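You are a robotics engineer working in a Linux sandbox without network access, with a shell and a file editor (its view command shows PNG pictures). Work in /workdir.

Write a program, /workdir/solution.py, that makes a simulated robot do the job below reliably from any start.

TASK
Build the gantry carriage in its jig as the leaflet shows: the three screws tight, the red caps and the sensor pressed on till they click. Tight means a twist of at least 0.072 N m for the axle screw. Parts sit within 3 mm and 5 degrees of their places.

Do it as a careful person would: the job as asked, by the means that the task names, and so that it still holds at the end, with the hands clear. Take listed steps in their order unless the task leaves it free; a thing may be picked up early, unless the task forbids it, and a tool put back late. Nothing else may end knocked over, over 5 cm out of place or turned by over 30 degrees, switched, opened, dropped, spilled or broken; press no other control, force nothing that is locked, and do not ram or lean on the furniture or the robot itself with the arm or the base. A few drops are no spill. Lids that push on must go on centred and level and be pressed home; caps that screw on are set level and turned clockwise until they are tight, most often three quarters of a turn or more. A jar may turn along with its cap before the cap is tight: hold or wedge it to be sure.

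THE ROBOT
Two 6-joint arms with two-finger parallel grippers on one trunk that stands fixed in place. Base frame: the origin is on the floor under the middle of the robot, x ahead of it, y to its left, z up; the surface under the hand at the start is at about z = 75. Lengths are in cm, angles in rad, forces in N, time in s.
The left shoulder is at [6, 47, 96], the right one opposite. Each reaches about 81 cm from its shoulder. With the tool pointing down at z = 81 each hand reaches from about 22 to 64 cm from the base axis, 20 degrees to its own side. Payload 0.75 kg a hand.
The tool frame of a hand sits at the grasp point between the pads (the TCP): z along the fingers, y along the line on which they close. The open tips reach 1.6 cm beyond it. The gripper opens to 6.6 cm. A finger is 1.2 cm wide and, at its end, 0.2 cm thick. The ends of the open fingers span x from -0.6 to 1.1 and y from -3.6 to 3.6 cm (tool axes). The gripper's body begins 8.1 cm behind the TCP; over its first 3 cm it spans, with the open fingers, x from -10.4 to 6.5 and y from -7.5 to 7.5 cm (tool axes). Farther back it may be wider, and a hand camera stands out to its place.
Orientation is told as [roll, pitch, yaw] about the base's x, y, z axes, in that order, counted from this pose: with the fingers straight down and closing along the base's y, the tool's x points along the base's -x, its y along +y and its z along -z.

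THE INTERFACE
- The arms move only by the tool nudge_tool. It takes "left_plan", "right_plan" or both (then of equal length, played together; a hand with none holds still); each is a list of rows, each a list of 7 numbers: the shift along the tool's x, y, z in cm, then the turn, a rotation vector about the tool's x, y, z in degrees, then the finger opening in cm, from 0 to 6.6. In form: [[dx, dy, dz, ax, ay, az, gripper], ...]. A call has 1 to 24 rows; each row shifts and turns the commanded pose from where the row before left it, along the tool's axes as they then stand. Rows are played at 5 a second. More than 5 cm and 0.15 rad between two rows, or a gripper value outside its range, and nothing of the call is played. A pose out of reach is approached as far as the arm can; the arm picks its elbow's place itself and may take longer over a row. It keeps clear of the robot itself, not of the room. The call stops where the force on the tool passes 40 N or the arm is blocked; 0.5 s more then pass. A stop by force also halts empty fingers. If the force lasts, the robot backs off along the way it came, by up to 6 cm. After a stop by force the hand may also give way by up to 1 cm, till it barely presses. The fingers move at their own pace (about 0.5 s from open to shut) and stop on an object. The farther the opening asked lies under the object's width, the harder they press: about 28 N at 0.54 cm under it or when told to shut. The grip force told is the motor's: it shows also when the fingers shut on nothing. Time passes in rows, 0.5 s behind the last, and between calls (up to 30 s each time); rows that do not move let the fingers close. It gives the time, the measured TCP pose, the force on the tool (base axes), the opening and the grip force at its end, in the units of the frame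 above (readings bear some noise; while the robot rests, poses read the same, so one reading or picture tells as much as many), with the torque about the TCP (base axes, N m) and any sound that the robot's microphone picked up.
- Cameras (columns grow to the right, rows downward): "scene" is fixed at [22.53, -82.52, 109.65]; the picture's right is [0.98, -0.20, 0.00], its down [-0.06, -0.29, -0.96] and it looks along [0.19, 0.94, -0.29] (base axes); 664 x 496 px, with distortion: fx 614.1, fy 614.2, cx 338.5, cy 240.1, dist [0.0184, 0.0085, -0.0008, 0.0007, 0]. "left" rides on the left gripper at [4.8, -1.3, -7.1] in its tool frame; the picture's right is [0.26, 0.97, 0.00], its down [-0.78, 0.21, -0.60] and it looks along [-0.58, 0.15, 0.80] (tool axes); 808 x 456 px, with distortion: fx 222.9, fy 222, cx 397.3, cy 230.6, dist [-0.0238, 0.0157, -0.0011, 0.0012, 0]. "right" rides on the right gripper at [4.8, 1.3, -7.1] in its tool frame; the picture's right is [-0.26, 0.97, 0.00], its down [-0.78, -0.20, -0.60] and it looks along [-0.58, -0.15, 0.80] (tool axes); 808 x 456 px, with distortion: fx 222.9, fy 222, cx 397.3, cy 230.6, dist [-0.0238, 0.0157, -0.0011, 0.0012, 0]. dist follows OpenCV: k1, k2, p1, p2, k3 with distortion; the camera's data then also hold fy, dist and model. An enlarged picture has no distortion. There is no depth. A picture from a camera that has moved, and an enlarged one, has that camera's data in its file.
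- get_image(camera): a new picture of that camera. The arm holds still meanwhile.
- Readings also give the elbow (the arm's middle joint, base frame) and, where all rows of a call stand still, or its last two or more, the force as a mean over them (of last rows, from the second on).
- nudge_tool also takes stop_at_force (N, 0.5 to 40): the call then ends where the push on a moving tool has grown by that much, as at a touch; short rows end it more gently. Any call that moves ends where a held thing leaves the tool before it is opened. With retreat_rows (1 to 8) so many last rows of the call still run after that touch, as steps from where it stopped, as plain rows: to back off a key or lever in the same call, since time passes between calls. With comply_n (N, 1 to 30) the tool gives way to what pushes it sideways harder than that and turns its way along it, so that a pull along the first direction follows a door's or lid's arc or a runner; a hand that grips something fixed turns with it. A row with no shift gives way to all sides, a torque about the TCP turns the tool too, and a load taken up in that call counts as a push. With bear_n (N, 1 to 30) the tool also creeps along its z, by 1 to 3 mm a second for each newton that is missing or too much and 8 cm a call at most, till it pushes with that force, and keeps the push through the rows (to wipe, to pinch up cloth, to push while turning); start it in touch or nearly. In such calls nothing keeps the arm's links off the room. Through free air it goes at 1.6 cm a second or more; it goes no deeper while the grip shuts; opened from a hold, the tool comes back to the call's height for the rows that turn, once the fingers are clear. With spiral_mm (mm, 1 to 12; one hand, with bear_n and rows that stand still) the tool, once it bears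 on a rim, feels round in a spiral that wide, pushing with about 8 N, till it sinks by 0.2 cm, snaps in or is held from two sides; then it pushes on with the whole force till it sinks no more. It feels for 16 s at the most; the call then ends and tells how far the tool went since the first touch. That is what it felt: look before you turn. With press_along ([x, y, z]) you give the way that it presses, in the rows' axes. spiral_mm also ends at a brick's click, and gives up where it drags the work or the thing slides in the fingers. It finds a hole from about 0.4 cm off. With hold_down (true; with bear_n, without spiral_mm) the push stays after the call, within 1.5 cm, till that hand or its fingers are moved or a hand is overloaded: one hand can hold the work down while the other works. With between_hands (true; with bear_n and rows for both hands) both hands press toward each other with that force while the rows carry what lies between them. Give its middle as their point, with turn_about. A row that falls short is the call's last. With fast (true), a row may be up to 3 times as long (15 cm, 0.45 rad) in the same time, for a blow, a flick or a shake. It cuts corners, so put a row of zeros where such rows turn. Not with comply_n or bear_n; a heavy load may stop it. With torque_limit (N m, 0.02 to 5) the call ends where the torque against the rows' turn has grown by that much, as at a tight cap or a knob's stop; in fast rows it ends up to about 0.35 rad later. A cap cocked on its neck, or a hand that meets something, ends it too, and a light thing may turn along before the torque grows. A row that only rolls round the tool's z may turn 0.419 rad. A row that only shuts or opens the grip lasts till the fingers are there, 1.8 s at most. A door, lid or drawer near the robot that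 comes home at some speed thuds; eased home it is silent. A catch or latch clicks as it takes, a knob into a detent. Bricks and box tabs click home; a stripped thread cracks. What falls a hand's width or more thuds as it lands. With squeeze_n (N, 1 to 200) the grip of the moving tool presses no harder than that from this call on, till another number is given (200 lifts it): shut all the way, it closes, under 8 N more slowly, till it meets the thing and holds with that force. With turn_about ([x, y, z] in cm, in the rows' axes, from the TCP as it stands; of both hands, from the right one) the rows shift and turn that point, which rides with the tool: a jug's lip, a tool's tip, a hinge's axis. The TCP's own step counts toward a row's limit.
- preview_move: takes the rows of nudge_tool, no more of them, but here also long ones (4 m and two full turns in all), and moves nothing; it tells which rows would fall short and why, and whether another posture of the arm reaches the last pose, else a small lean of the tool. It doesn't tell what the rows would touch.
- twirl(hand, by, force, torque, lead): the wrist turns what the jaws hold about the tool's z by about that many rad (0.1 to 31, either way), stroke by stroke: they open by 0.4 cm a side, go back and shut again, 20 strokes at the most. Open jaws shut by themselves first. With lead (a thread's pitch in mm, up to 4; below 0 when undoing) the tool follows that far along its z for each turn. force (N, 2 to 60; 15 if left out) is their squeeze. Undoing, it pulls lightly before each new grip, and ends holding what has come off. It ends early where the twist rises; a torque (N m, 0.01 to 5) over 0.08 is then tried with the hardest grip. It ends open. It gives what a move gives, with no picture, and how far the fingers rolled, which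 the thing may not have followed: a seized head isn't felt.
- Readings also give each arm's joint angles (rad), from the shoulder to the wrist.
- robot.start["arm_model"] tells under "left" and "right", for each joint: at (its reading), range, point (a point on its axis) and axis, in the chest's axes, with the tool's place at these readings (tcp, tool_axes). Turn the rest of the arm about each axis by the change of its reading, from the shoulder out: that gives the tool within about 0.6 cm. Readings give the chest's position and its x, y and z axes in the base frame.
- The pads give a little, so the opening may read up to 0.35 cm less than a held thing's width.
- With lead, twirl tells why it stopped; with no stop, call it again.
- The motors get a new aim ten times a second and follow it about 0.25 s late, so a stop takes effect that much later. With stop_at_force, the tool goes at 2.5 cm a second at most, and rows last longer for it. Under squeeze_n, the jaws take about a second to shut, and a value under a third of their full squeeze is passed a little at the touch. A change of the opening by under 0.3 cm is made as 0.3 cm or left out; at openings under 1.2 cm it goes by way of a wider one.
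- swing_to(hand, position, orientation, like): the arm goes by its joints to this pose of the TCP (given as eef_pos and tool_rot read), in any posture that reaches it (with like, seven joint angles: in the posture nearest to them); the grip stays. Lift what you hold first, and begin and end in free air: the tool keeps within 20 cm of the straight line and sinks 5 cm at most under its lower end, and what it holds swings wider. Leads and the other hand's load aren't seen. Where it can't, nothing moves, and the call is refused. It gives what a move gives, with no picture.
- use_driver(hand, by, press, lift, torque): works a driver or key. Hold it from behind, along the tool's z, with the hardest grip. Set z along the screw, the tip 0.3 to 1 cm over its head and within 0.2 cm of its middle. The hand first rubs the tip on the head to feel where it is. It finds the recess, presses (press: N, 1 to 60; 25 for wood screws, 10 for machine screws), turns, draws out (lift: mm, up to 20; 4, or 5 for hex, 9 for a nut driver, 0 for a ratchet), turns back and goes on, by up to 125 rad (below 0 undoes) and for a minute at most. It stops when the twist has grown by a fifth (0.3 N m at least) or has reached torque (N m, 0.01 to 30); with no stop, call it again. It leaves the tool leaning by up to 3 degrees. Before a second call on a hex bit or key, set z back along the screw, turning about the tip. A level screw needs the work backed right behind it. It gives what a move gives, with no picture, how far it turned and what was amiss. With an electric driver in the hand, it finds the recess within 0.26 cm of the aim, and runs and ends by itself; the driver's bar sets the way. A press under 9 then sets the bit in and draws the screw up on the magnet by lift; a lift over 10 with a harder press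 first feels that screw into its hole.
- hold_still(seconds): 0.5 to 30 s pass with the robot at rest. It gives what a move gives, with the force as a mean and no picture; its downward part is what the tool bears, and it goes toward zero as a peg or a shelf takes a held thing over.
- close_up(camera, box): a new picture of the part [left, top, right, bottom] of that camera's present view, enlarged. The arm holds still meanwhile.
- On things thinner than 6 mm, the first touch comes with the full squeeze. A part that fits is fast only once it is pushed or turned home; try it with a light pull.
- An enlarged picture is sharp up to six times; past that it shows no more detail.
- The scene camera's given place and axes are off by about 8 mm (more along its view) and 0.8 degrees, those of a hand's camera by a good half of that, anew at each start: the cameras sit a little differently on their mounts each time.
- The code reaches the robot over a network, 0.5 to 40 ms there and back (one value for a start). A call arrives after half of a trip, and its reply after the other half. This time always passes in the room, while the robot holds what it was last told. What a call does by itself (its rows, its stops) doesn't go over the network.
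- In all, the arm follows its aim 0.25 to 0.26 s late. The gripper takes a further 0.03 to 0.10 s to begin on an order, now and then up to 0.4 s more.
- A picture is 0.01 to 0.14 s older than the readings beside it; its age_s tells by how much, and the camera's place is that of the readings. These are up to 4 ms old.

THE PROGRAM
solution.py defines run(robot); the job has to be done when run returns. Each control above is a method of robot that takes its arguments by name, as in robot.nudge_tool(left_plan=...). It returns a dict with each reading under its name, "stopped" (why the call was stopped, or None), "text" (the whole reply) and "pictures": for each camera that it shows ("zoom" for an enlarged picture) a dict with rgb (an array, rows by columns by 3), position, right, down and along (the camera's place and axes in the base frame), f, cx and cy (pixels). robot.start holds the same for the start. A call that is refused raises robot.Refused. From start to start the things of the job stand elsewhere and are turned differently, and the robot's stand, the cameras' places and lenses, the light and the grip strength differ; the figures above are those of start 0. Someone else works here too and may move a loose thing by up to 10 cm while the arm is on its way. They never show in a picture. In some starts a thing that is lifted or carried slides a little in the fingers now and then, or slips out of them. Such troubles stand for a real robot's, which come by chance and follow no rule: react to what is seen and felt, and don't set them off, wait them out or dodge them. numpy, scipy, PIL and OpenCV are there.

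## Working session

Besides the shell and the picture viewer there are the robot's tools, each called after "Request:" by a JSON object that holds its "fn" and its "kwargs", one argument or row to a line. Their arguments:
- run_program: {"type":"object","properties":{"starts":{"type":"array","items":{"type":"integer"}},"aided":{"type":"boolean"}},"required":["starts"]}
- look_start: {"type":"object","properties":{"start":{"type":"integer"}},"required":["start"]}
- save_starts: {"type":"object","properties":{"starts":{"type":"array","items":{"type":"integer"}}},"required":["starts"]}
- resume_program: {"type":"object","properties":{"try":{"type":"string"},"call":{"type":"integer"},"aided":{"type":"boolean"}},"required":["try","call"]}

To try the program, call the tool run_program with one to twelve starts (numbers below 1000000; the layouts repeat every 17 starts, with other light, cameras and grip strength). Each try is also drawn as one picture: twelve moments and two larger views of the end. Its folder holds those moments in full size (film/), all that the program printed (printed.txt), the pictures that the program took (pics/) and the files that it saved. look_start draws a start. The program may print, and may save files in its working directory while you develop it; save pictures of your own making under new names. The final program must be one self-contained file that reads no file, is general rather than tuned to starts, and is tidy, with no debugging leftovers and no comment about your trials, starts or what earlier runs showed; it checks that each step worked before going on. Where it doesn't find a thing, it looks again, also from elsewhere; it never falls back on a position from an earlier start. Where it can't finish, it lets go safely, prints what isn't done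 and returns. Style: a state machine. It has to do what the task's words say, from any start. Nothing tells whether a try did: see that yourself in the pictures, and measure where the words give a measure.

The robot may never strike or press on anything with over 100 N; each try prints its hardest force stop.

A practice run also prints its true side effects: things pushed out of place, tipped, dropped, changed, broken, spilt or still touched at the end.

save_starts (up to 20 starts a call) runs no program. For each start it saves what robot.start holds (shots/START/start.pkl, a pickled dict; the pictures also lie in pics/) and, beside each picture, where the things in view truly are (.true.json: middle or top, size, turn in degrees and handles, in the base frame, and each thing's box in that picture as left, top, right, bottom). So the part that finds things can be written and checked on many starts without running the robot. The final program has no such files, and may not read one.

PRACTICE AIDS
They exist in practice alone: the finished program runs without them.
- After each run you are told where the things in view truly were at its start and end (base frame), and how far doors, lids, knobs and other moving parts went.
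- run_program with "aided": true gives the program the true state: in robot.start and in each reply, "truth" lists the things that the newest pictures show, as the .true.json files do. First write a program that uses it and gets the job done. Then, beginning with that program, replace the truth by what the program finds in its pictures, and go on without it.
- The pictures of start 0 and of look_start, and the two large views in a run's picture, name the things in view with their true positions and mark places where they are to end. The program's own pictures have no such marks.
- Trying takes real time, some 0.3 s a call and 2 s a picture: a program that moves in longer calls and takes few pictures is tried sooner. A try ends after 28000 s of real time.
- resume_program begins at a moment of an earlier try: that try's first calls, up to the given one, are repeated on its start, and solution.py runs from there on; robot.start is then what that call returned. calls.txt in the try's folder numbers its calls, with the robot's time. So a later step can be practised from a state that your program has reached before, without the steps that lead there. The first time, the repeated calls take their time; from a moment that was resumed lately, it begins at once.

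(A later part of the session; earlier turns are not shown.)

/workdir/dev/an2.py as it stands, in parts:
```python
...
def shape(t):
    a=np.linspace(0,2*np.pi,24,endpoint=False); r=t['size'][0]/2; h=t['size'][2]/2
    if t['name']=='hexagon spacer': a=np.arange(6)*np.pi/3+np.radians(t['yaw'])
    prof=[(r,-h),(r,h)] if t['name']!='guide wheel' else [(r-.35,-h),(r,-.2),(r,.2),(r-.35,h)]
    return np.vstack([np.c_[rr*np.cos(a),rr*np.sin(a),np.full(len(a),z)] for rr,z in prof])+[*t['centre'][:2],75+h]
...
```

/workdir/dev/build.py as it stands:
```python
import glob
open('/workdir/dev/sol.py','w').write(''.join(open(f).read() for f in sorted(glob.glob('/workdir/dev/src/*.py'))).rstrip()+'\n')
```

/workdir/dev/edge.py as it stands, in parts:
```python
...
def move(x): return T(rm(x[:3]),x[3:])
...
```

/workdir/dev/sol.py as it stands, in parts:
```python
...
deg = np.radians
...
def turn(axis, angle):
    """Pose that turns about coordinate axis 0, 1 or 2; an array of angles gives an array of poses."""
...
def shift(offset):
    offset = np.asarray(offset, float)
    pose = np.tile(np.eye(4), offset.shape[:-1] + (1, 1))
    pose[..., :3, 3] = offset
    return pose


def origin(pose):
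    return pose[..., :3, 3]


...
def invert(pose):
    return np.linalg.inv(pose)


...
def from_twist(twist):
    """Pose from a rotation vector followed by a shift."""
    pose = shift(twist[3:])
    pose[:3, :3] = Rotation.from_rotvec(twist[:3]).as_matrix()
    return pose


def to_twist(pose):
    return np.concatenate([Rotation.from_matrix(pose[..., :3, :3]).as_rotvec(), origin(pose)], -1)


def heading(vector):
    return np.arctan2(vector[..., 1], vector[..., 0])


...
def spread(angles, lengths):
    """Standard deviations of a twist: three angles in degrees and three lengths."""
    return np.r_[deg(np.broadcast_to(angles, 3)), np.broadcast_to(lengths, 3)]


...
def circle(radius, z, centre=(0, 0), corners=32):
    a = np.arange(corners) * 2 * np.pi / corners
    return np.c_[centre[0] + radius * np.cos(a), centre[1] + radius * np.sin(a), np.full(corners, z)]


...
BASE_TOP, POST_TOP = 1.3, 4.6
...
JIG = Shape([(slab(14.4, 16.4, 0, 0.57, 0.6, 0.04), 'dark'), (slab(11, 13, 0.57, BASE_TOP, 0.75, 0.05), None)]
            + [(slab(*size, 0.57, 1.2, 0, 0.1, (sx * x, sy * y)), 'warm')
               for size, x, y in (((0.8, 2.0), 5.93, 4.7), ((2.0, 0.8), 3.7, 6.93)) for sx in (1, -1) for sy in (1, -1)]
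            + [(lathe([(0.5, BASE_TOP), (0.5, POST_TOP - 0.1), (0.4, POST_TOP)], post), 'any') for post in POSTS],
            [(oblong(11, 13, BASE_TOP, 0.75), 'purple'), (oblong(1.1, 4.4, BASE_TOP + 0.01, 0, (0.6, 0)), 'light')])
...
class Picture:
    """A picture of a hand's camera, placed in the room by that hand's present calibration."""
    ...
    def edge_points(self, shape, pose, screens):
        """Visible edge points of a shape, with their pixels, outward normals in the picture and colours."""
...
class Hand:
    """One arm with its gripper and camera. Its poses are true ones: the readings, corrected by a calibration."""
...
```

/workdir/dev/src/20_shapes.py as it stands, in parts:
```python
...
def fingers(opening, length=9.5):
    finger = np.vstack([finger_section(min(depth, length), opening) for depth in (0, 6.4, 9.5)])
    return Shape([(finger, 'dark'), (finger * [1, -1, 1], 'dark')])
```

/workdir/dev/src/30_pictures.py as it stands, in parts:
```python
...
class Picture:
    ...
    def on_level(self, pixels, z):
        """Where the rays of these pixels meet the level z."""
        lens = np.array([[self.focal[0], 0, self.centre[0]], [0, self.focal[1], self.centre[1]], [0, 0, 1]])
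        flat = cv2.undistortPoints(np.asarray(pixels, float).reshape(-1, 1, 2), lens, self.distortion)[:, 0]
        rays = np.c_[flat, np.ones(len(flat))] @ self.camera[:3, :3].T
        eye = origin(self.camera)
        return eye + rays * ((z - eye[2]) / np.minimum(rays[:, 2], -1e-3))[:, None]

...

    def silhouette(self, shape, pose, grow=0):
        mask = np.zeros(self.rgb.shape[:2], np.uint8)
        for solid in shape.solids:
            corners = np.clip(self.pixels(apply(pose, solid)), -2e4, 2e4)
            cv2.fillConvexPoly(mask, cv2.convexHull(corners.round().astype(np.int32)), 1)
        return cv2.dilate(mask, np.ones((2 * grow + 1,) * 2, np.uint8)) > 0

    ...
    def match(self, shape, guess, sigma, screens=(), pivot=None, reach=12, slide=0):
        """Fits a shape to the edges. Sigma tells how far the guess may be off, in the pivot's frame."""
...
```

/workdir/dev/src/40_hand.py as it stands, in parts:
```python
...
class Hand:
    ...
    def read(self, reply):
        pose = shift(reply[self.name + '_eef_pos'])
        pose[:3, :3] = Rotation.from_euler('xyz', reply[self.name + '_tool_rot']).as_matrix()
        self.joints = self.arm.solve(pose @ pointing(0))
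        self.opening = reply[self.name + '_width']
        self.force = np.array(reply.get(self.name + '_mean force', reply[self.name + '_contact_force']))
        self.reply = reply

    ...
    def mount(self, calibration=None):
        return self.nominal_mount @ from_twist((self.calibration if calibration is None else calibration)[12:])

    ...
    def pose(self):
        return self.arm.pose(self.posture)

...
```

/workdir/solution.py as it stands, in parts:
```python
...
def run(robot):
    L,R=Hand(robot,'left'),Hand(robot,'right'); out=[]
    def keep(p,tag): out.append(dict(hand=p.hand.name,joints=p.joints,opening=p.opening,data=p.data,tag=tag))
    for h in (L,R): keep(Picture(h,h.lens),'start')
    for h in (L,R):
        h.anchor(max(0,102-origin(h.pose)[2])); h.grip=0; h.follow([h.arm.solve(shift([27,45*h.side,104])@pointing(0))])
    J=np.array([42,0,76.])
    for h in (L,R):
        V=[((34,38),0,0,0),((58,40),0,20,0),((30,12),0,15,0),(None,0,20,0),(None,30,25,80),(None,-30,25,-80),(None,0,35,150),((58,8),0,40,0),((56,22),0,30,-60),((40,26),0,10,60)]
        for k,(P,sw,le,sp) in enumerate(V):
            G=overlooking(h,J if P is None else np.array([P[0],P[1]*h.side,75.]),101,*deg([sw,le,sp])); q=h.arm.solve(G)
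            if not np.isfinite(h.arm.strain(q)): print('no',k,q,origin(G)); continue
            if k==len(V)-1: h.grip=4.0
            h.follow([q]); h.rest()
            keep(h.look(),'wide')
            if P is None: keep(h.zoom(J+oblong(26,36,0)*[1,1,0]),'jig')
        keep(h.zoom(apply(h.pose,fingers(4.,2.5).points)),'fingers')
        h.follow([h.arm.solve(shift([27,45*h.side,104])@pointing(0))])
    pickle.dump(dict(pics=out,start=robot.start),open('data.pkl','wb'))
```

```bash
cd /workdir; sed -i 's/(None,30,25,80),(None,-30,25,-80)/(None,30,25,-70),(None,-30,25,70)/' solution.py
```

```text
(no output)
```

Request:
{"fn": "run_program", "kwargs": {
  "starts": [0,20,23,33],
  "aided": true
}}

```text
start 0: the program ran to its end; ended at 90 s after 78 calls; force stops 0; side effects: none; picture: runs/014_start0/film.png
truly, at the start (base frame, cm): round spacer middle [55.0, -5.9, 75.5], turned -25.0 degrees; round spacer middle [23.6, 1.4, 75.5], turned 62.0 degrees; hexagon spacer middle [45.6, 23.1, 75.5], turned 127.0 degrees; round spacer middle [52.0, 10.8, 75.5], turned 9.0 degrees; round spacer middle [37.6, 21.7, 75.5], turned -128.0 degrees; hexagon spacer middle [37.7, 13.6, 75.5], turned -111.0 degrees; guide wheel middle [56.5, -0.2, 75.5], turned 72.0 degrees; guide wheel middle [54.5, 32.7, 75.5], turned 161.0 degrees; guide wheel middle [34.5, 42.1, 75.5], turned 52.0 degrees; tool plate middle [28.4, 22.1, 76.6], turned -91.0 degrees; belt idler middle [32.5, -26.4, 75.7], turned -123.0 degrees; belt idler middle [36.9, -11.9, 75.7], turned 161.0 degrees; axle screw middle [49.8, -12.3, 75.3], turned -17.0 degrees; axle screw middle [31.9, -10.8, 75.3], turned 104.0 degrees; axle screw middle [27.5, -23.8, 75.3], turned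 -41.0 degrees; idler cap middle [46.5, 17.0, 75.5], turned 5.0 degrees
truly, at the end (base frame, cm): round spacer middle [55.0, -5.9, 75.5], turned -25.0 degrees; round spacer middle [23.6, 1.4, 75.5], turned 62.0 degrees; hexagon spacer middle [45.6, 23.1, 75.5], turned 127.0 degrees; round spacer middle [52.0, 10.8, 75.5], turned 9.0 degrees; round spacer middle [37.6, 21.7, 75.5], turned -128.0 degrees; hexagon spacer middle [37.7, 13.6, 75.5], turned -111.0 degrees; guide wheel middle [56.5, -0.2, 75.5], turned 72.0 degrees; guide wheel middle [54.5, 32.7, 75.5], turned 161.0 degrees; guide wheel middle [34.5, 42.1, 75.5], turned 52.0 degrees; tool plate middle [28.4, 22.1, 76.6], turned -91.0 degrees; belt idler middle [32.5, -26.4, 75.7], turned -123.0 degrees; belt idler middle [36.9, -11.9, 75.7], turned 161.0 degrees; axle screw middle [49.8, -12.3, 75.3], turned -17.0 degrees; axle screw middle [31.9, -10.8, 75.3], turned 104.0 degrees; axle screw middle [27.5, -23.8, 75.3], turned -41.0 degrees; idler cap middle [46.5, 17.0, 75.5], turned 5.0 degrees

start 20: the program ran to its end; ended at 89 s after 78 calls; force stops 0; side effects: none; picture: runs/014_start20/film.png
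truly, at the start (base frame, cm): round spacer middle [41.9, -12.4, 75.5], turned -148.0 degrees; round spacer middle [50.8, 17.1, 75.5], turned 27.0 degrees; hexagon spacer middle [63.4, 15.4, 75.5], turned -120.0 degrees; round spacer middle [55.9, -5.3, 75.5], turned -27.0 degrees; round spacer middle [36.8, 34.9, 75.5], turned -85.0 degrees; hexagon spacer middle [61.6, 26.4, 75.5], turned 136.0 degrees; guide wheel middle [61.3, -7.4, 75.5], turned -99.0 degrees; guide wheel middle [60.2, 34.3, 75.5], turned 3.0 degrees; guide wheel middle [60.3, 10.2, 75.5], turned 166.0 degrees; tool plate middle [40.2, 25.1, 76.6], turned -176.0 degrees; belt idler middle [35.2, -27.6, 75.7], turned 113.0 degrees; belt idler middle [60.7, 2.8, 75.7], turned -113.0 degrees; axle screw middle [31.1, 8.4, 75.3], turned -103.0 degrees; axle screw middle [37.1, -13.0, 75.3], turned -38.0 degrees; axle screw middle [42.2, -17.0, 75.3], turned 132.0 degrees; idler cap middle [51.0, -10.2, 75.5], turned 49.0 degrees
truly, at the end (base frame, cm): round spacer middle [41.9, -12.4, 75.5], turned -148.0 degrees; round spacer middle [50.8, 17.1, 75.5], turned 27.0 degrees; hexagon spacer middle [63.4, 15.4, 75.5], turned -120.0 degrees; round spacer middle [55.9, -5.3, 75.5], turned -27.0 degrees; round spacer middle [36.8, 34.9, 75.5], turned -85.0 degrees; hexagon spacer middle [61.6, 26.4, 75.5], turned 136.0 degrees; guide wheel middle [61.3, -7.4, 75.5], turned -99.0 degrees; guide wheel middle [60.2, 34.3, 75.5], turned 3.0 degrees; guide wheel middle [60.3, 10.2, 75.5], turned 166.0 degrees; tool plate middle [40.2, 25.1, 76.6], turned -176.0 degrees; belt idler middle [35.2, -27.6, 75.7], turned 113.0 degrees; belt idler middle [60.7, 2.8, 75.7], turned -113.0 degrees; axle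 screw middle [31.1, 8.4, 75.3], turned -103.0 degrees; axle screw middle [37.1, -13.0, 75.3], turned -38.0 degrees; axle screw middle [42.2, -17.0, 75.3], turned 132.0 degrees; idler cap middle [51.0, -10.2, 75.5], turned 49.0 degrees

start 23: the program ran to its end; ended at 90 s after 78 calls; force stops 0; side effects: none; picture: runs/014_start23/film.png
truly, at the start (base frame, cm): round spacer middle [30.0, -1.2, 75.5], turned 79.0 degrees; round spacer middle [30.8, -7.9, 75.5], turned -163.0 degrees; hexagon spacer middle [60.8, 8.9, 75.5], turned -99.0 degrees; round spacer middle [37.6, -21.5, 75.5], turned -153.0 degrees; round spacer middle [53.1, 5.7, 75.5], turned 127.0 degrees; hexagon spacer middle [49.7, 35.9, 75.5], turned 32.0 degrees; guide wheel middle [41.7, 32.3, 75.5], turned 21.0 degrees; guide wheel middle [62.5, 15.7, 75.5], turned -15.0 degrees; guide wheel middle [54.6, 28.6, 75.5], turned 142.0 degrees; tool plate middle [36.4, 17.3, 76.6], turned 60.0 degrees; belt idler middle [40.3, -36.2, 75.7], turned -120.0 degrees; belt idler middle [38.9, -30.4, 75.7], turned -173.0 degrees; axle screw middle [54.6, -12.1, 75.3], turned 52.0 degrees; axle screw middle [59.2, -13.1, 75.3], turned 23.0 degrees; axle screw middle [61.6, -0.4, 75.3], turned -38.0 degrees; idler cap middle [56.7, -7.3, 75.5], turned 163.0 degrees
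truly, at the end (base frame, cm): round spacer middle [30.0, -1.2, 75.5], turned 79.0 degrees; round spacer middle [30.8, -7.9, 75.5], turned -163.0 degrees; hexagon spacer middle [60.8, 8.9, 75.5], turned -99.0 degrees; round spacer middle [37.6, -21.5, 75.5], turned -153.0 degrees; round spacer middle [53.1, 5.7, 75.5], turned 127.0 degrees; hexagon spacer middle [49.7, 35.9, 75.5], turned 32.0 degrees; guide wheel middle [41.7, 32.3, 75.5], turned 21.0 degrees; guide wheel middle [62.5, 15.7, 75.5], turned -15.0 degrees; guide wheel middle [54.6, 28.6, 75.5], turned 142.0 degrees; tool plate middle [36.4, 17.3, 76.6], turned 60.0 degrees; belt idler middle [40.3, -36.2, 75.7], turned -120.0 degrees; belt idler middle [38.9, -30.4, 75.7], turned -173.0 degrees; axle screw middle [54.6, -12.1, 75.3], turned 52.0 degrees; axle screw middle [59.2, -13.1, 75.3], turned 23.0 degrees; axle screw middle [61.6, -0.4, 75.3], turned -38.0 degrees; idler cap middle [56.7, -7.3, 75.5], turned 163.0 degrees

start 33: the program ran to its end; ended at 89 s after 78 calls; force stops 0; side effects: none; picture: runs/014_start33/film.png
truly, at the start (base frame, cm): round spacer middle [47.5, 34.3, 75.5], turned -3.0 degrees; round spacer middle [41.5, 32.1, 75.5], turned -117.0 degrees; hexagon spacer middle [57.6, 23.7, 75.5], turned -85.0 degrees; round spacer middle [55.5, 32.9, 75.5], turned 65.0 degrees; round spacer middle [30.5, 36.2, 75.5], turned 46.0 degrees; hexagon spacer middle [53.2, 20.9, 75.5], turned -128.0 degrees; guide wheel middle [28.9, 13.8, 75.5], turned -173.0 degrees; guide wheel middle [57.5, 4.5, 75.5], turned -122.0 degrees; guide wheel middle [46.7, 18.4, 75.5], turned -160.0 degrees; tool plate middle [30.7, 24.7, 76.6], turned -91.0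 degrees; belt idler middle [29.0, -31.0, 75.7], turned -83.0 degrees; belt idler middle [26.4, 3.2, 75.7], turned -70.0 degrees; axle screw middle [29.9, -10.5, 75.3], turned -41.0 degrees; axle screw middle [31.8, -18.2, 75.3], turned 83.0 degrees; axle screw middle [62.8, -3.7, 75.3], turned 88.0 degrees; idler cap middle [41.3, -26.8, 75.5], turned -132.0 degrees
truly, at the end (base frame, cm): round spacer middle [47.5, 34.3, 75.5], turned -3.0 degrees; round spacer middle [41.5, 32.1, 75.5], turned -117.0 degrees; hexagon spacer middle [57.6, 23.7, 75.5], turned -85.0 degrees; round spacer middle [55.5, 32.9, 75.5], turned 65.0 degrees; round spacer middle [30.5, 36.2, 75.5], turned 46.0 degrees; hexagon spacer middle [53.2, 20.9, 75.5], turned -128.0 degrees; guide wheel middle [28.9, 13.8, 75.5], turned -173.0 degrees; guide wheel middle [57.5, 4.5, 75.5], turned -122.0 degrees; guide wheel middle [46.7, 18.4, 75.5], turned -160.0 degrees; tool plate middle [30.7, 24.7, 76.6], turned -91.0 degrees; belt idler middle [29.0, -31.0, 75.7], turned -83.0 degrees; belt idler middle [26.4, 3.2, 75.7], turned -70.0 degrees; axle screw middle [29.9, -10.5, 75.3], turned -41.0 degrees; axle screw middle [31.8, -18.2, 75.3], turned 83.0 degrees; axle screw middle [62.8, -3.7, 75.3], turned 88.0 degrees; idler cap middle [41.3, -26.8, 75.5], turned -132.0 degrees
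```

```bash
cd /workdir; cat > dev/off.py <<'E'
# offline helpers: replay saved pictures
import sys,pickle,json,glob,time; sys.path.insert(0,'/workdir/dev')
from sol import *
np.set_printoptions(precision=2,suppress=True,linewidth=220)
def load(run):
    D=pickle.load(open(f'/workdir/runs/{run}/data.pkl','rb'))
    class Rb: start=D['start']
    H={n:Hand(Rb,n) for n in('left','right')}; P=[]
    for p in D['pics']:
        h=H[p['hand']]; h.joints=p['joints']; h.opening=p['opening']; q=Picture(h,p['data']); q.tag=p['tag']; P.append(q)
    return H,P,D
def truth(start):
    T={}
    for f in glob.glob(f'/workdir/shots/{start%17}/pics/*.true.json'):
        for t in json.load(open(f))['things']: T[tuple(t['centre'])]=t
    return list(T.values())
def mont(ims,f='/workdir/v/a.png',cols=3,w=None):
    ims=[np.clip(i,0,255).astype('u1') for i in ims]
    if w: ims=[cv2.resize(i,(w,int(w*i.shape[0]/i.shape[1])),interpolation=cv2.INTER_AREA) for i in ims]
    ims+=[ims[0]*0]*(-len(ims)%cols)
    cv2.imwrite(f,np.vstack([np.hstack(ims[k:k+cols]) for k in range(0,len(ims),cols)])[:,:,::-1])
def draw(p,shape,pose,im=None,col=(255,255,0),screens=()):
    im=p.data['rgb'].copy() if im is None else im
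    for u in p.edge_points(shape,pose,screens)[1]: cv2.circle(im,(int(round(u[0])),int(round(u[1]))),0,col,-1)
    return im
E
python3 - <<'E'
import sys; sys.path.insert(0,'dev')
from off import *
H,P,D=load('014_start23')
mont([p.data['rgb'] for p in P if p.tag=='wide'],cols=4,w=500)
E
```

```text
(no output)
```

View /workdir/v/a.png

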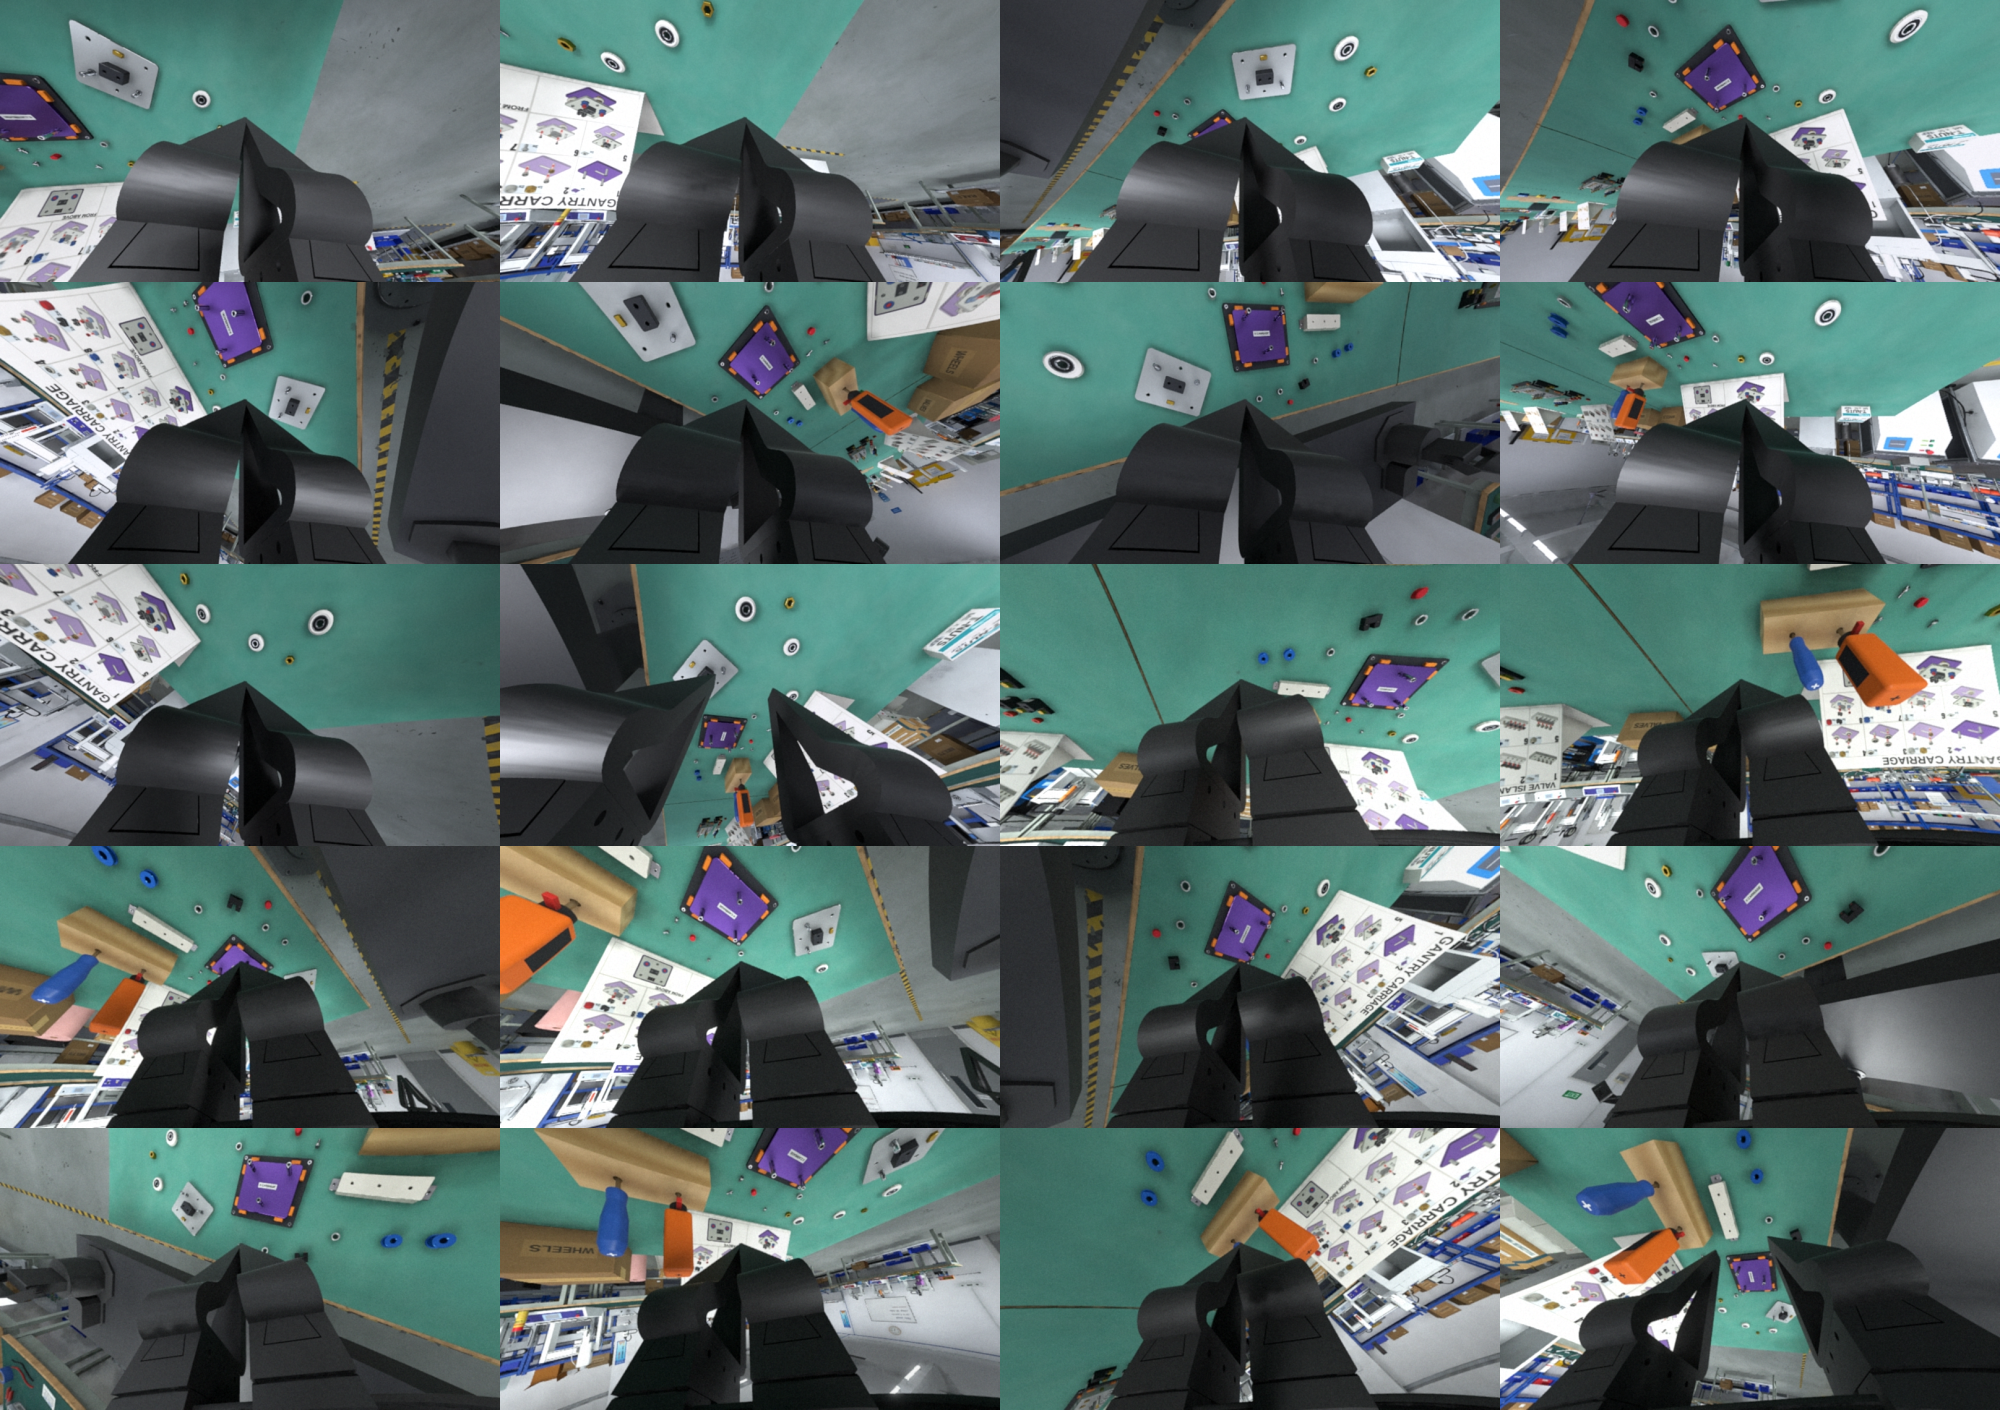

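```bash
cd /workdir; cat > dev/src/50_calibration.py <<'E'
# ------------------------------------------------------------------------------------ calibration

def spot_jig(picture, level):
    """The jig's match in a picture that shows the whole of its purple plate, or None."""
    red, green, blue = np.moveaxis(picture.rgb + 4, 2, 0)
    purple = cv2.morphologyEx(((blue > 1.35 * green) & (red > 1.1 * green)).astype(np.uint8), cv2.MORPH_CLOSE, np.ones((5, 5)))
    for outline in sorted(cv2.findContours(purple, cv2.RETR_EXTERNAL, cv2.CHAIN_APPROX_NONE)[0], key=len)[::-1][:6]:
        centre, size, angle = cv2.minAreaRect(picture.on_level(outline[:, 0], level + BASE_TOP)[:, :2].astype(np.float32))
        if abs(np.sort(size) - (11, 13)).max() < 2:
            guesses = shift([*centre, level]) @ turn(2, deg(angle + np.arange(4) * 90))
            matches = [picture.match(JIG, guess, spread(4, 1.5), picture.screens(), reach=10) for guess in guesses]
            best = max(matches, key=lambda match: match.score)
            if best.score > 0.55:
                return best
    return None


class Calibration:
    """Finds the joint offsets, the sag and the camera mounts that make all sightings of the jig agree."""
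    READING_NOISE = spread(0.1, 0.05)

    def __init__(self, hands):
        self.hands, self.sightings, self.jig = hands, [], None

    def add(self, picture, match, of_jig=True):
        """Notes a match of the jig, or else of the hand's own fingers."""
        covariance = match.covariance + np.diag((self.READING_NOISE * (1 if of_jig else 0.3)) ** 2)
        self.sightings.append((picture.hand, picture.joints, picture.hand.arm.load(picture.joints), of_jig,
                               invert(match.pose) @ picture.camera, invert(np.linalg.cholesky(covariance))))
        if of_jig and self.jig is None:
            self.jig = shift(origin(match.pose)) @ turn(2, heading(match.pose[:3, 0]))

    def count(self, hand, of_jig):
        return sum(sighting[0] is hand and sighting[3] == of_jig for sighting in self.sightings)

    def solve(self):
        groups = [[np.array(column) for column in zip(*(s[1:] for s in self.sightings if s[0] is hand))]
                  for hand in self.hands]
        scale = np.r_[Hand.CALIBRATION_SPREAD, Hand.CALIBRATION_SPREAD, spread((0.05, 0.05, 10), (10, 10, 2))]

        def misfits(unknowns):
            *calibrations, move = np.split(unknowns * scale, [18, 36])
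            result = [unknowns]
            for hand, calibration, group in zip(self.hands, calibrations, groups):
                if group:
                    joints, loads, of_jig, cameras, weights = group
                    tools = hand.arm.pose(joints + calibration[:6] + calibration[6:12] * loads)
                    things = np.where(of_jig[:, None, None], self.jig @ from_twist(move), tools)
                    errors = to_twist(cameras @ invert(tools @ hand.mount(calibration)) @ things)
                    result.append((weights @ errors[..., None]).ravel())
            return np.concatenate(result)

        start = np.r_[self.hands[0].calibration, self.hands[1].calibration, np.zeros(6)] / scale
        fit = least_squares(misfits, start, loss='soft_l1', f_scale=2.5)
        self.hands[0].calibration, self.hands[1].calibration, move = np.split(fit.x * scale, [18, 36])
        self.jig = self.jig @ turn(2, move[2]) @ shift(move[3:])
        return fit.fun[len(scale):]


E
python3 - <<'E'
p='/workdir/dev/src/30_pictures.py'; s=open(p).read()
s=s.replace('''    def silhouette(self''','''    def screens(self, margin=0.15):
        """The hand's own fingers, as things that hide edges."""
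        return [(fingers(self.opening), self.tool, margin)]

    def silhouette(self''')
open(p,'w').write(s)
E
cat > dev/t1.py <<'E'
from off import *
def calib(run,verbose=True):
    H,P,D=load(run); C=Calibration(list(H.values())); ims=[]
    for p in P:
        t=time.time()
        if p.tag=='jig':
            m=spot_jig(p,75)
            if verbose: print(p.hand.name,p.tag,m and (round(m.score,2),origin(m.pose),np.degrees(to_twist(m.pose)[:3])),round(time.time()-t,2))
            if m: C.add(p,m); ims.append(draw(p,JIG,m.pose))
            else: ims.append(p.data['rgb'])
        if p.tag=='fingers':
            m=p.match(fingers(p.opening,2.5),p.tool,spread(.7,.4),slide=60,reach=8)
            if verbose: print('fingers',p.opening,m.score,to_twist(invert(p.tool)@m.pose)); 
            ims.append(draw(p,fingers(p.opening,2.5),m.pose))
            if m.score>.4: C.add(p,m,False)
    t=time.time(); r=C.solve()
    if verbose:
        print(time.time()-t,r.reshape(-1,6).std(0),origin(C.jig),np.degrees(heading(C.jig[:3,0])))
        for h in H.values(): print(np.degrees(h.calibration[:6]),h.calibration[6:12]*1e3,np.degrees(h.calibration[12:15]),h.calibration[15:])
        mont(ims,cols=4,w=500)
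    return H,P,D,C
if __name__=='__main__':
    for run in sys.argv[1:]: calib(run)
E
python3 dev/build.py; python3 dev/t1.py 014_start0 014_start20 014_start33 014_start23
```

```text
left jig (0.94, array([39.67,  1.06, 75.  ]), array([0.63, 0.13, 1.13])) 0.17
left jig (0.95, array([40.17,  1.5 , 75.2 ]), array([ 0.97, -0.53,  1.55])) 0.15
left jig (0.96, array([39.01,  1.4 , 74.82]), array([0.8 , 0.81, 0.69])) 0.17
left jig (0.95, array([39.27,  1.57, 74.62]), array([0.73, 1.19, 0.55])) 0.15
fingers 4.0 0.6260869565217392 [ 0.   -0.01  0.   -0.13 -0.22 -0.19]
right jig (0.94, array([40.39,  0.35, 75.02]), array([-2.89, -2.74,  2.17])) 0.17
right jig (0.95, array([40.87,  1.16, 75.99]), array([-1.96, -3.02,  2.62])) 0.16
right jig (0.96, array([40.1 , -0.63, 74.2 ]), array([-2.94, -3.22,  2.01])) 0.18
right jig (0.93, array([40.14,  0.2 , 75.13]), array([-2.3 , -2.95,  2.83])) 0.16
fingers 4.0 0.544891640866873 [-0.01  0.   -0.01 -0.3   0.37 -0.18]
0.34450745582580566 [0.86 1.17 0.47 0.29 0.52 0.19] [39.19  0.73 75.45] -0.44091477688683195
[ 0.23 -1.38  0.76  0.79 -0.66 -1.51] [-0.    0.59  0.1   1.47 -0.26 -0.  ] [ 0.48 -0.01 -0.01] [ 0.25 -0.09  0.11]
[-1.07 -1.5   0.94  3.35  0.3   1.15] [ 0.    0.6   0.09 -2.14 -1.61  0.  ] [-0.23 -0.08  0.24] [-0.43 -0.3   0.03]
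left jig (0.94, array([45.16,  5.88, 75.29]), array([ 0.22, -1.34, -0.03])) 0.18
left jig (0.94, array([45.03,  5.54, 75.74]), array([ 0.06, -2.3 , -0.1 ])) 0.15
left jig (0.95, array([44.94,  6.05, 75.06]), array([ 1.29, -0.72, -0.08])) 0.16
left jig (0.95, array([44.7 ,  5.65, 75.47]), array([ 0.94, -0.85, -0.24])) 0.17
fingers 4.0 0.5728900255754475 [ 0.01 -0.01  0.01  0.07  0.28 -0.16]
right jig (0.92, array([44.95,  5.02, 75.49]), array([-0.6 ,  0.28, -2.41])) 0.17
right jig (0.93, array([44.82,  5.08, 75.71]), array([-0.23,  0.13, -2.58])) 0.15
right jig (0.93, array([44.58,  5.3 , 75.28]), array([-0.4 ,  1.08, -1.89])) 0.15
right jig (0.93, array([44.31,  5.49, 75.44]), array([ 0.34,  1.4 , -1.47])) 0.14
fingers 4.0 0.7774294670846394 [ 0.   -0.    0.   -0.01 -0.09 -0.48]
0.24480605125427246 [0.63 0.63 0.19 0.46 0.45 0.25] [44.29  5.81 75.15] 0.38651352653306964
[-0.59 -0.69  0.33  1.66  0.45 -0.86] [ 0.    0.66 -0.01  0.2  -0.58  0.  ] [ 0.22  0.61 -0.01] [-0.38 -0.06  0.13]
[-0.22 -0.67  0.95  1.02 -0.93 -3.01] [-0.    0.21  0.07 -0.49 -0.94 -0.  ] [0.17 0.39 0.03] [ 0.03 -0.28  0.36]
left jig (0.88, array([44.77,  7.05, 74.38]), array([ 1.99, -0.24,  0.06])) 0.17
left jig (0.92, array([44.52,  6.4 , 74.49]), array([ 1.39, -0.56,  0.05])) 0.16
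left jig (0.9, array([45.02,  6.2 , 74.49]), array([ 1.63, -0.31, -0.33])) 0.16
left jig (0.86, array([44.89,  5.76, 74.69]), array([ 1.15, -0.37, -0.33])) 0.16
fingers 4.0 0.5014164305949008 [-0.    0.    0.01  0.27  0.32  0.3 ]
right jig (0.89, array([42.98,  5.14, 74.9 ]), array([ 2.  ,  5.4 , -6.34])) 0.16
right jig (0.94, array([43.66,  4.78, 74.14]), array([ 2.26,  4.44, -6.96])) 0.13
right jig (0.89, array([44.07,  5.32, 75.41]), array([ 1.91,  5.73, -5.85])) 0.15
right jig (0.91, array([44.66,  4.23, 74.41]), array([ 2.15,  6.12, -6.73])) 0.15
fingers 4.0 0.6577181208053692 [-0.   -0.    0.01  0.51  0.28 -0.12]
0.3253743648529053 [0.67 0.77 0.34 0.39 0.39 0.28] [44.48  5.67 75.2 ] 0.4198935583931842
[-0.09 -0.73  0.28  1.01 -0.84 -0.25] [ 0.    0.39  0.05 -1.22  0.02  0.  ] [-0.18  0.12 -0.64] [-0.4   0.3  -0.13]
[ 1.57 -0.47  0.41 -3.49 -1.71 -4.97] [-0.    0.49 -0.05 -0.64 -1.63  0.  ] [-0.16  0.01 -0.31] [-0.13  0.36  0.44]
left jig (0.91, array([42.06, -6.28, 76.36]), array([-3.4 ,  2.03, -4.87])) 0.17
left jig (0.94, array([41.69, -5.16, 74.74]), array([-0.61,  3.38, -4.29])) 0.14
left jig None 0.0
left jig (0.9, array([42.78, -4.95, 75.9 ]), array([-1.68,  1.33, -2.95])) 0.15
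fingers 4.0 0.6763848396501457 [ 0.   -0.01  0.   -0.18 -0.23 -0.15]
right jig (0.94, array([44.02, -3.45, 74.36]), array([ 1.35,  2.01, -1.08])) 0.17
right jig (0.96, array([43.07, -4.96, 73.2 ]), array([ 0.53,  3.05, -1.23])) 0.15
right jig (0.95, array([43.63, -2.21, 75.13]), array([ 3.08,  1.93, -0.79])) 0.17
right jig (0.95, array([43.26, -3.45, 74.1 ]), array([ 1.89,  3.11, -1.28])) 0.14
fingers 4.0 0.49874686716791977 [ 0.02  0.    0.02 -0.15 -0.02  0.17]
0.3248023986816406 [1.33 1.96 0.75 0.73 0.99 0.31] [44.53 -3.23 74.93] -0.18105507904696197
[ 0.6   1.12 -0.25 -5.38  0.93  5.78] [-0.   -0.52 -0.31 -1.58 -1.57 -0.  ] [ 0.17  0.31 -0.07] [ 0.22 -0.15  0.05]
[ 1.49  1.5  -1.32 -3.62  0.1   2.37] [-0.   -2.04 -0.14  1.02  0.4   0.  ] [ 0.62  1.35 -0.33] [-0.21  0.07 -0.23]
```

View /workdir/v/a.png

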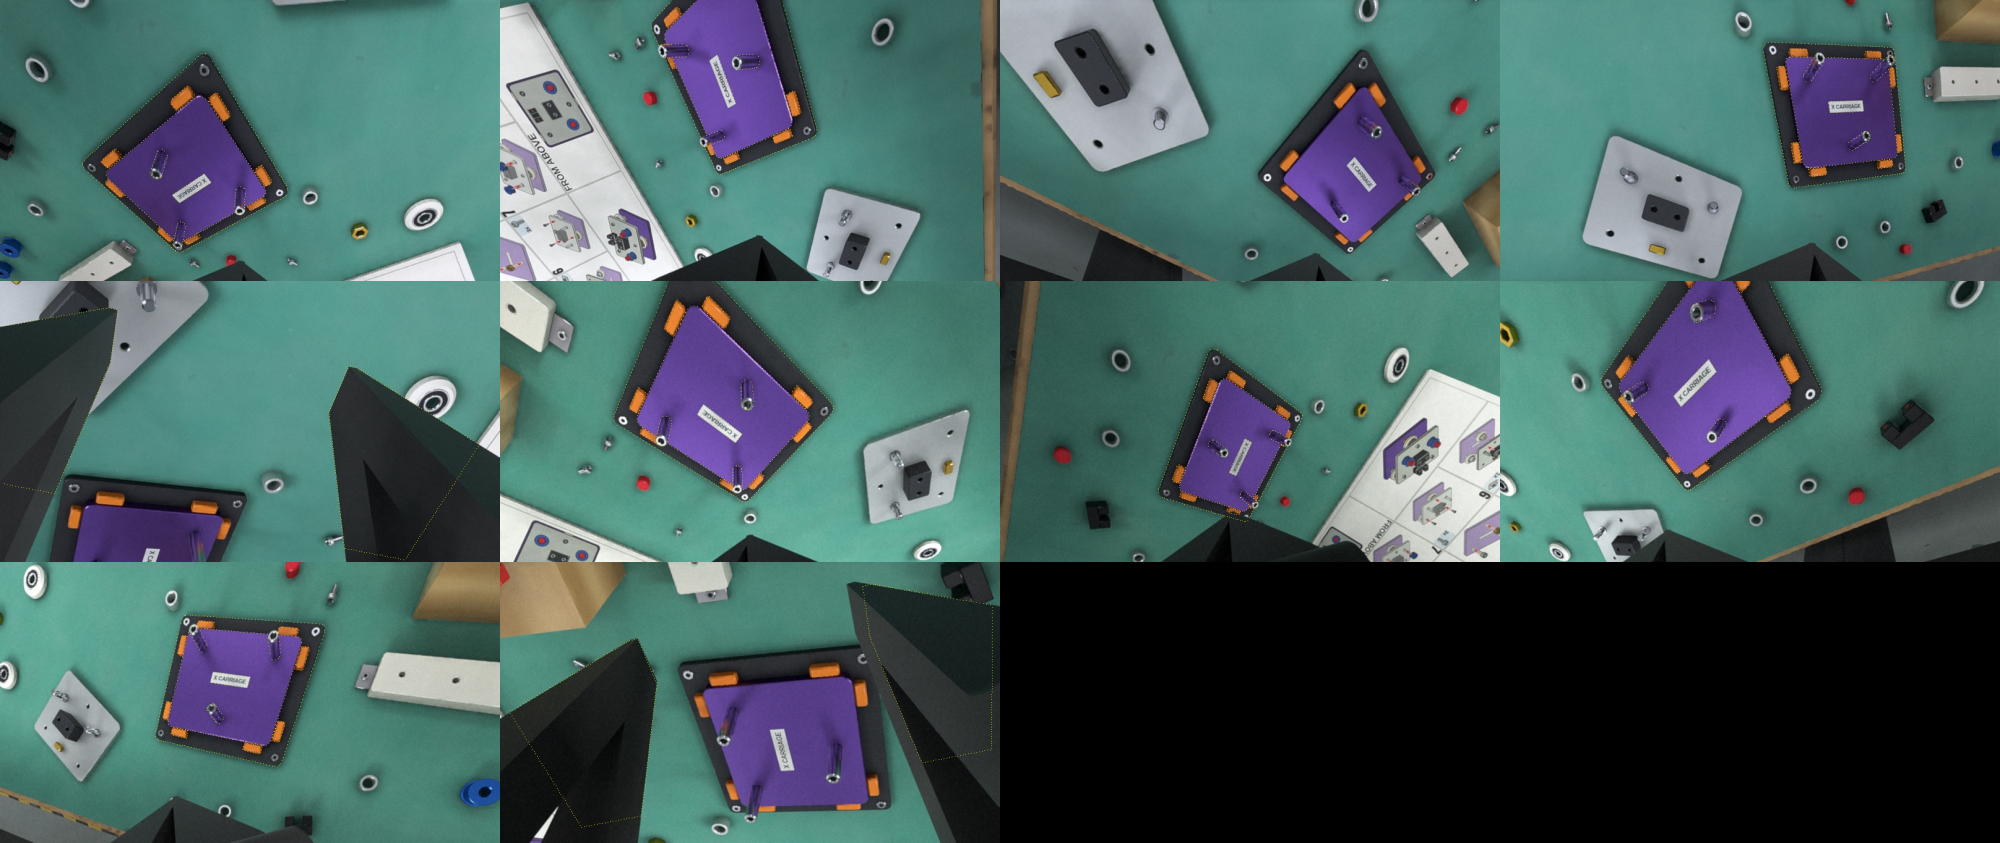

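```bash
cd /workdir; cat > dev/t2.py <<'E'
from off import *
ims=[]
for run in ('014_start0','014_start20','014_start23'):
    H,P,D=load(run)
    for p in P:
        if p.tag=='fingers':
            S=fingers(p.opening)
            m=p.match(S,p.tool,spread(.7,.4),slide=60,reach=8)
            print('fingers',p.opening,m.score,to_twist(invert(p.tool)@m.pose)*[57,57,57,1,1,1],p.focal)
            ims.append(draw(p,S,m.pose,im=(255*(p.data['rgb']/255.)**.6).astype('u1')))
mont(ims,cols=2)
E
python3 dev/t2.py
```

```text
fingers 4.0 0.8641304347826086 [-0.35 -0.59 -0.14 -0.12 -0.23 -0.19] [913.6 913.6]
fingers 4.0 0.8888888888888888 [ 0.13 -0.02  0.23 -0.25  0.43 -0.33] [913.6 913.6]
fingers 4.0 0.9144385026737968 [-0.21 -0.33 -0.07  0.07  0.25 -0.17] [913.6 913.6]
fingers 4.0 0.46825396825396826 [ 0.54 -1.08 -0.11  0.04 -0.12  0.04] [913.6 913.6]
fingers 4.0 0.9373297002724795 [-0.18 -0.5  -0.   -0.18 -0.24 -0.15] [913.6 913.6]
fingers 4.0 0.803763440860215 [ 1.46 -0.17  1.35 -0.14 -0.01  0.15] [913.6 913.6]
```

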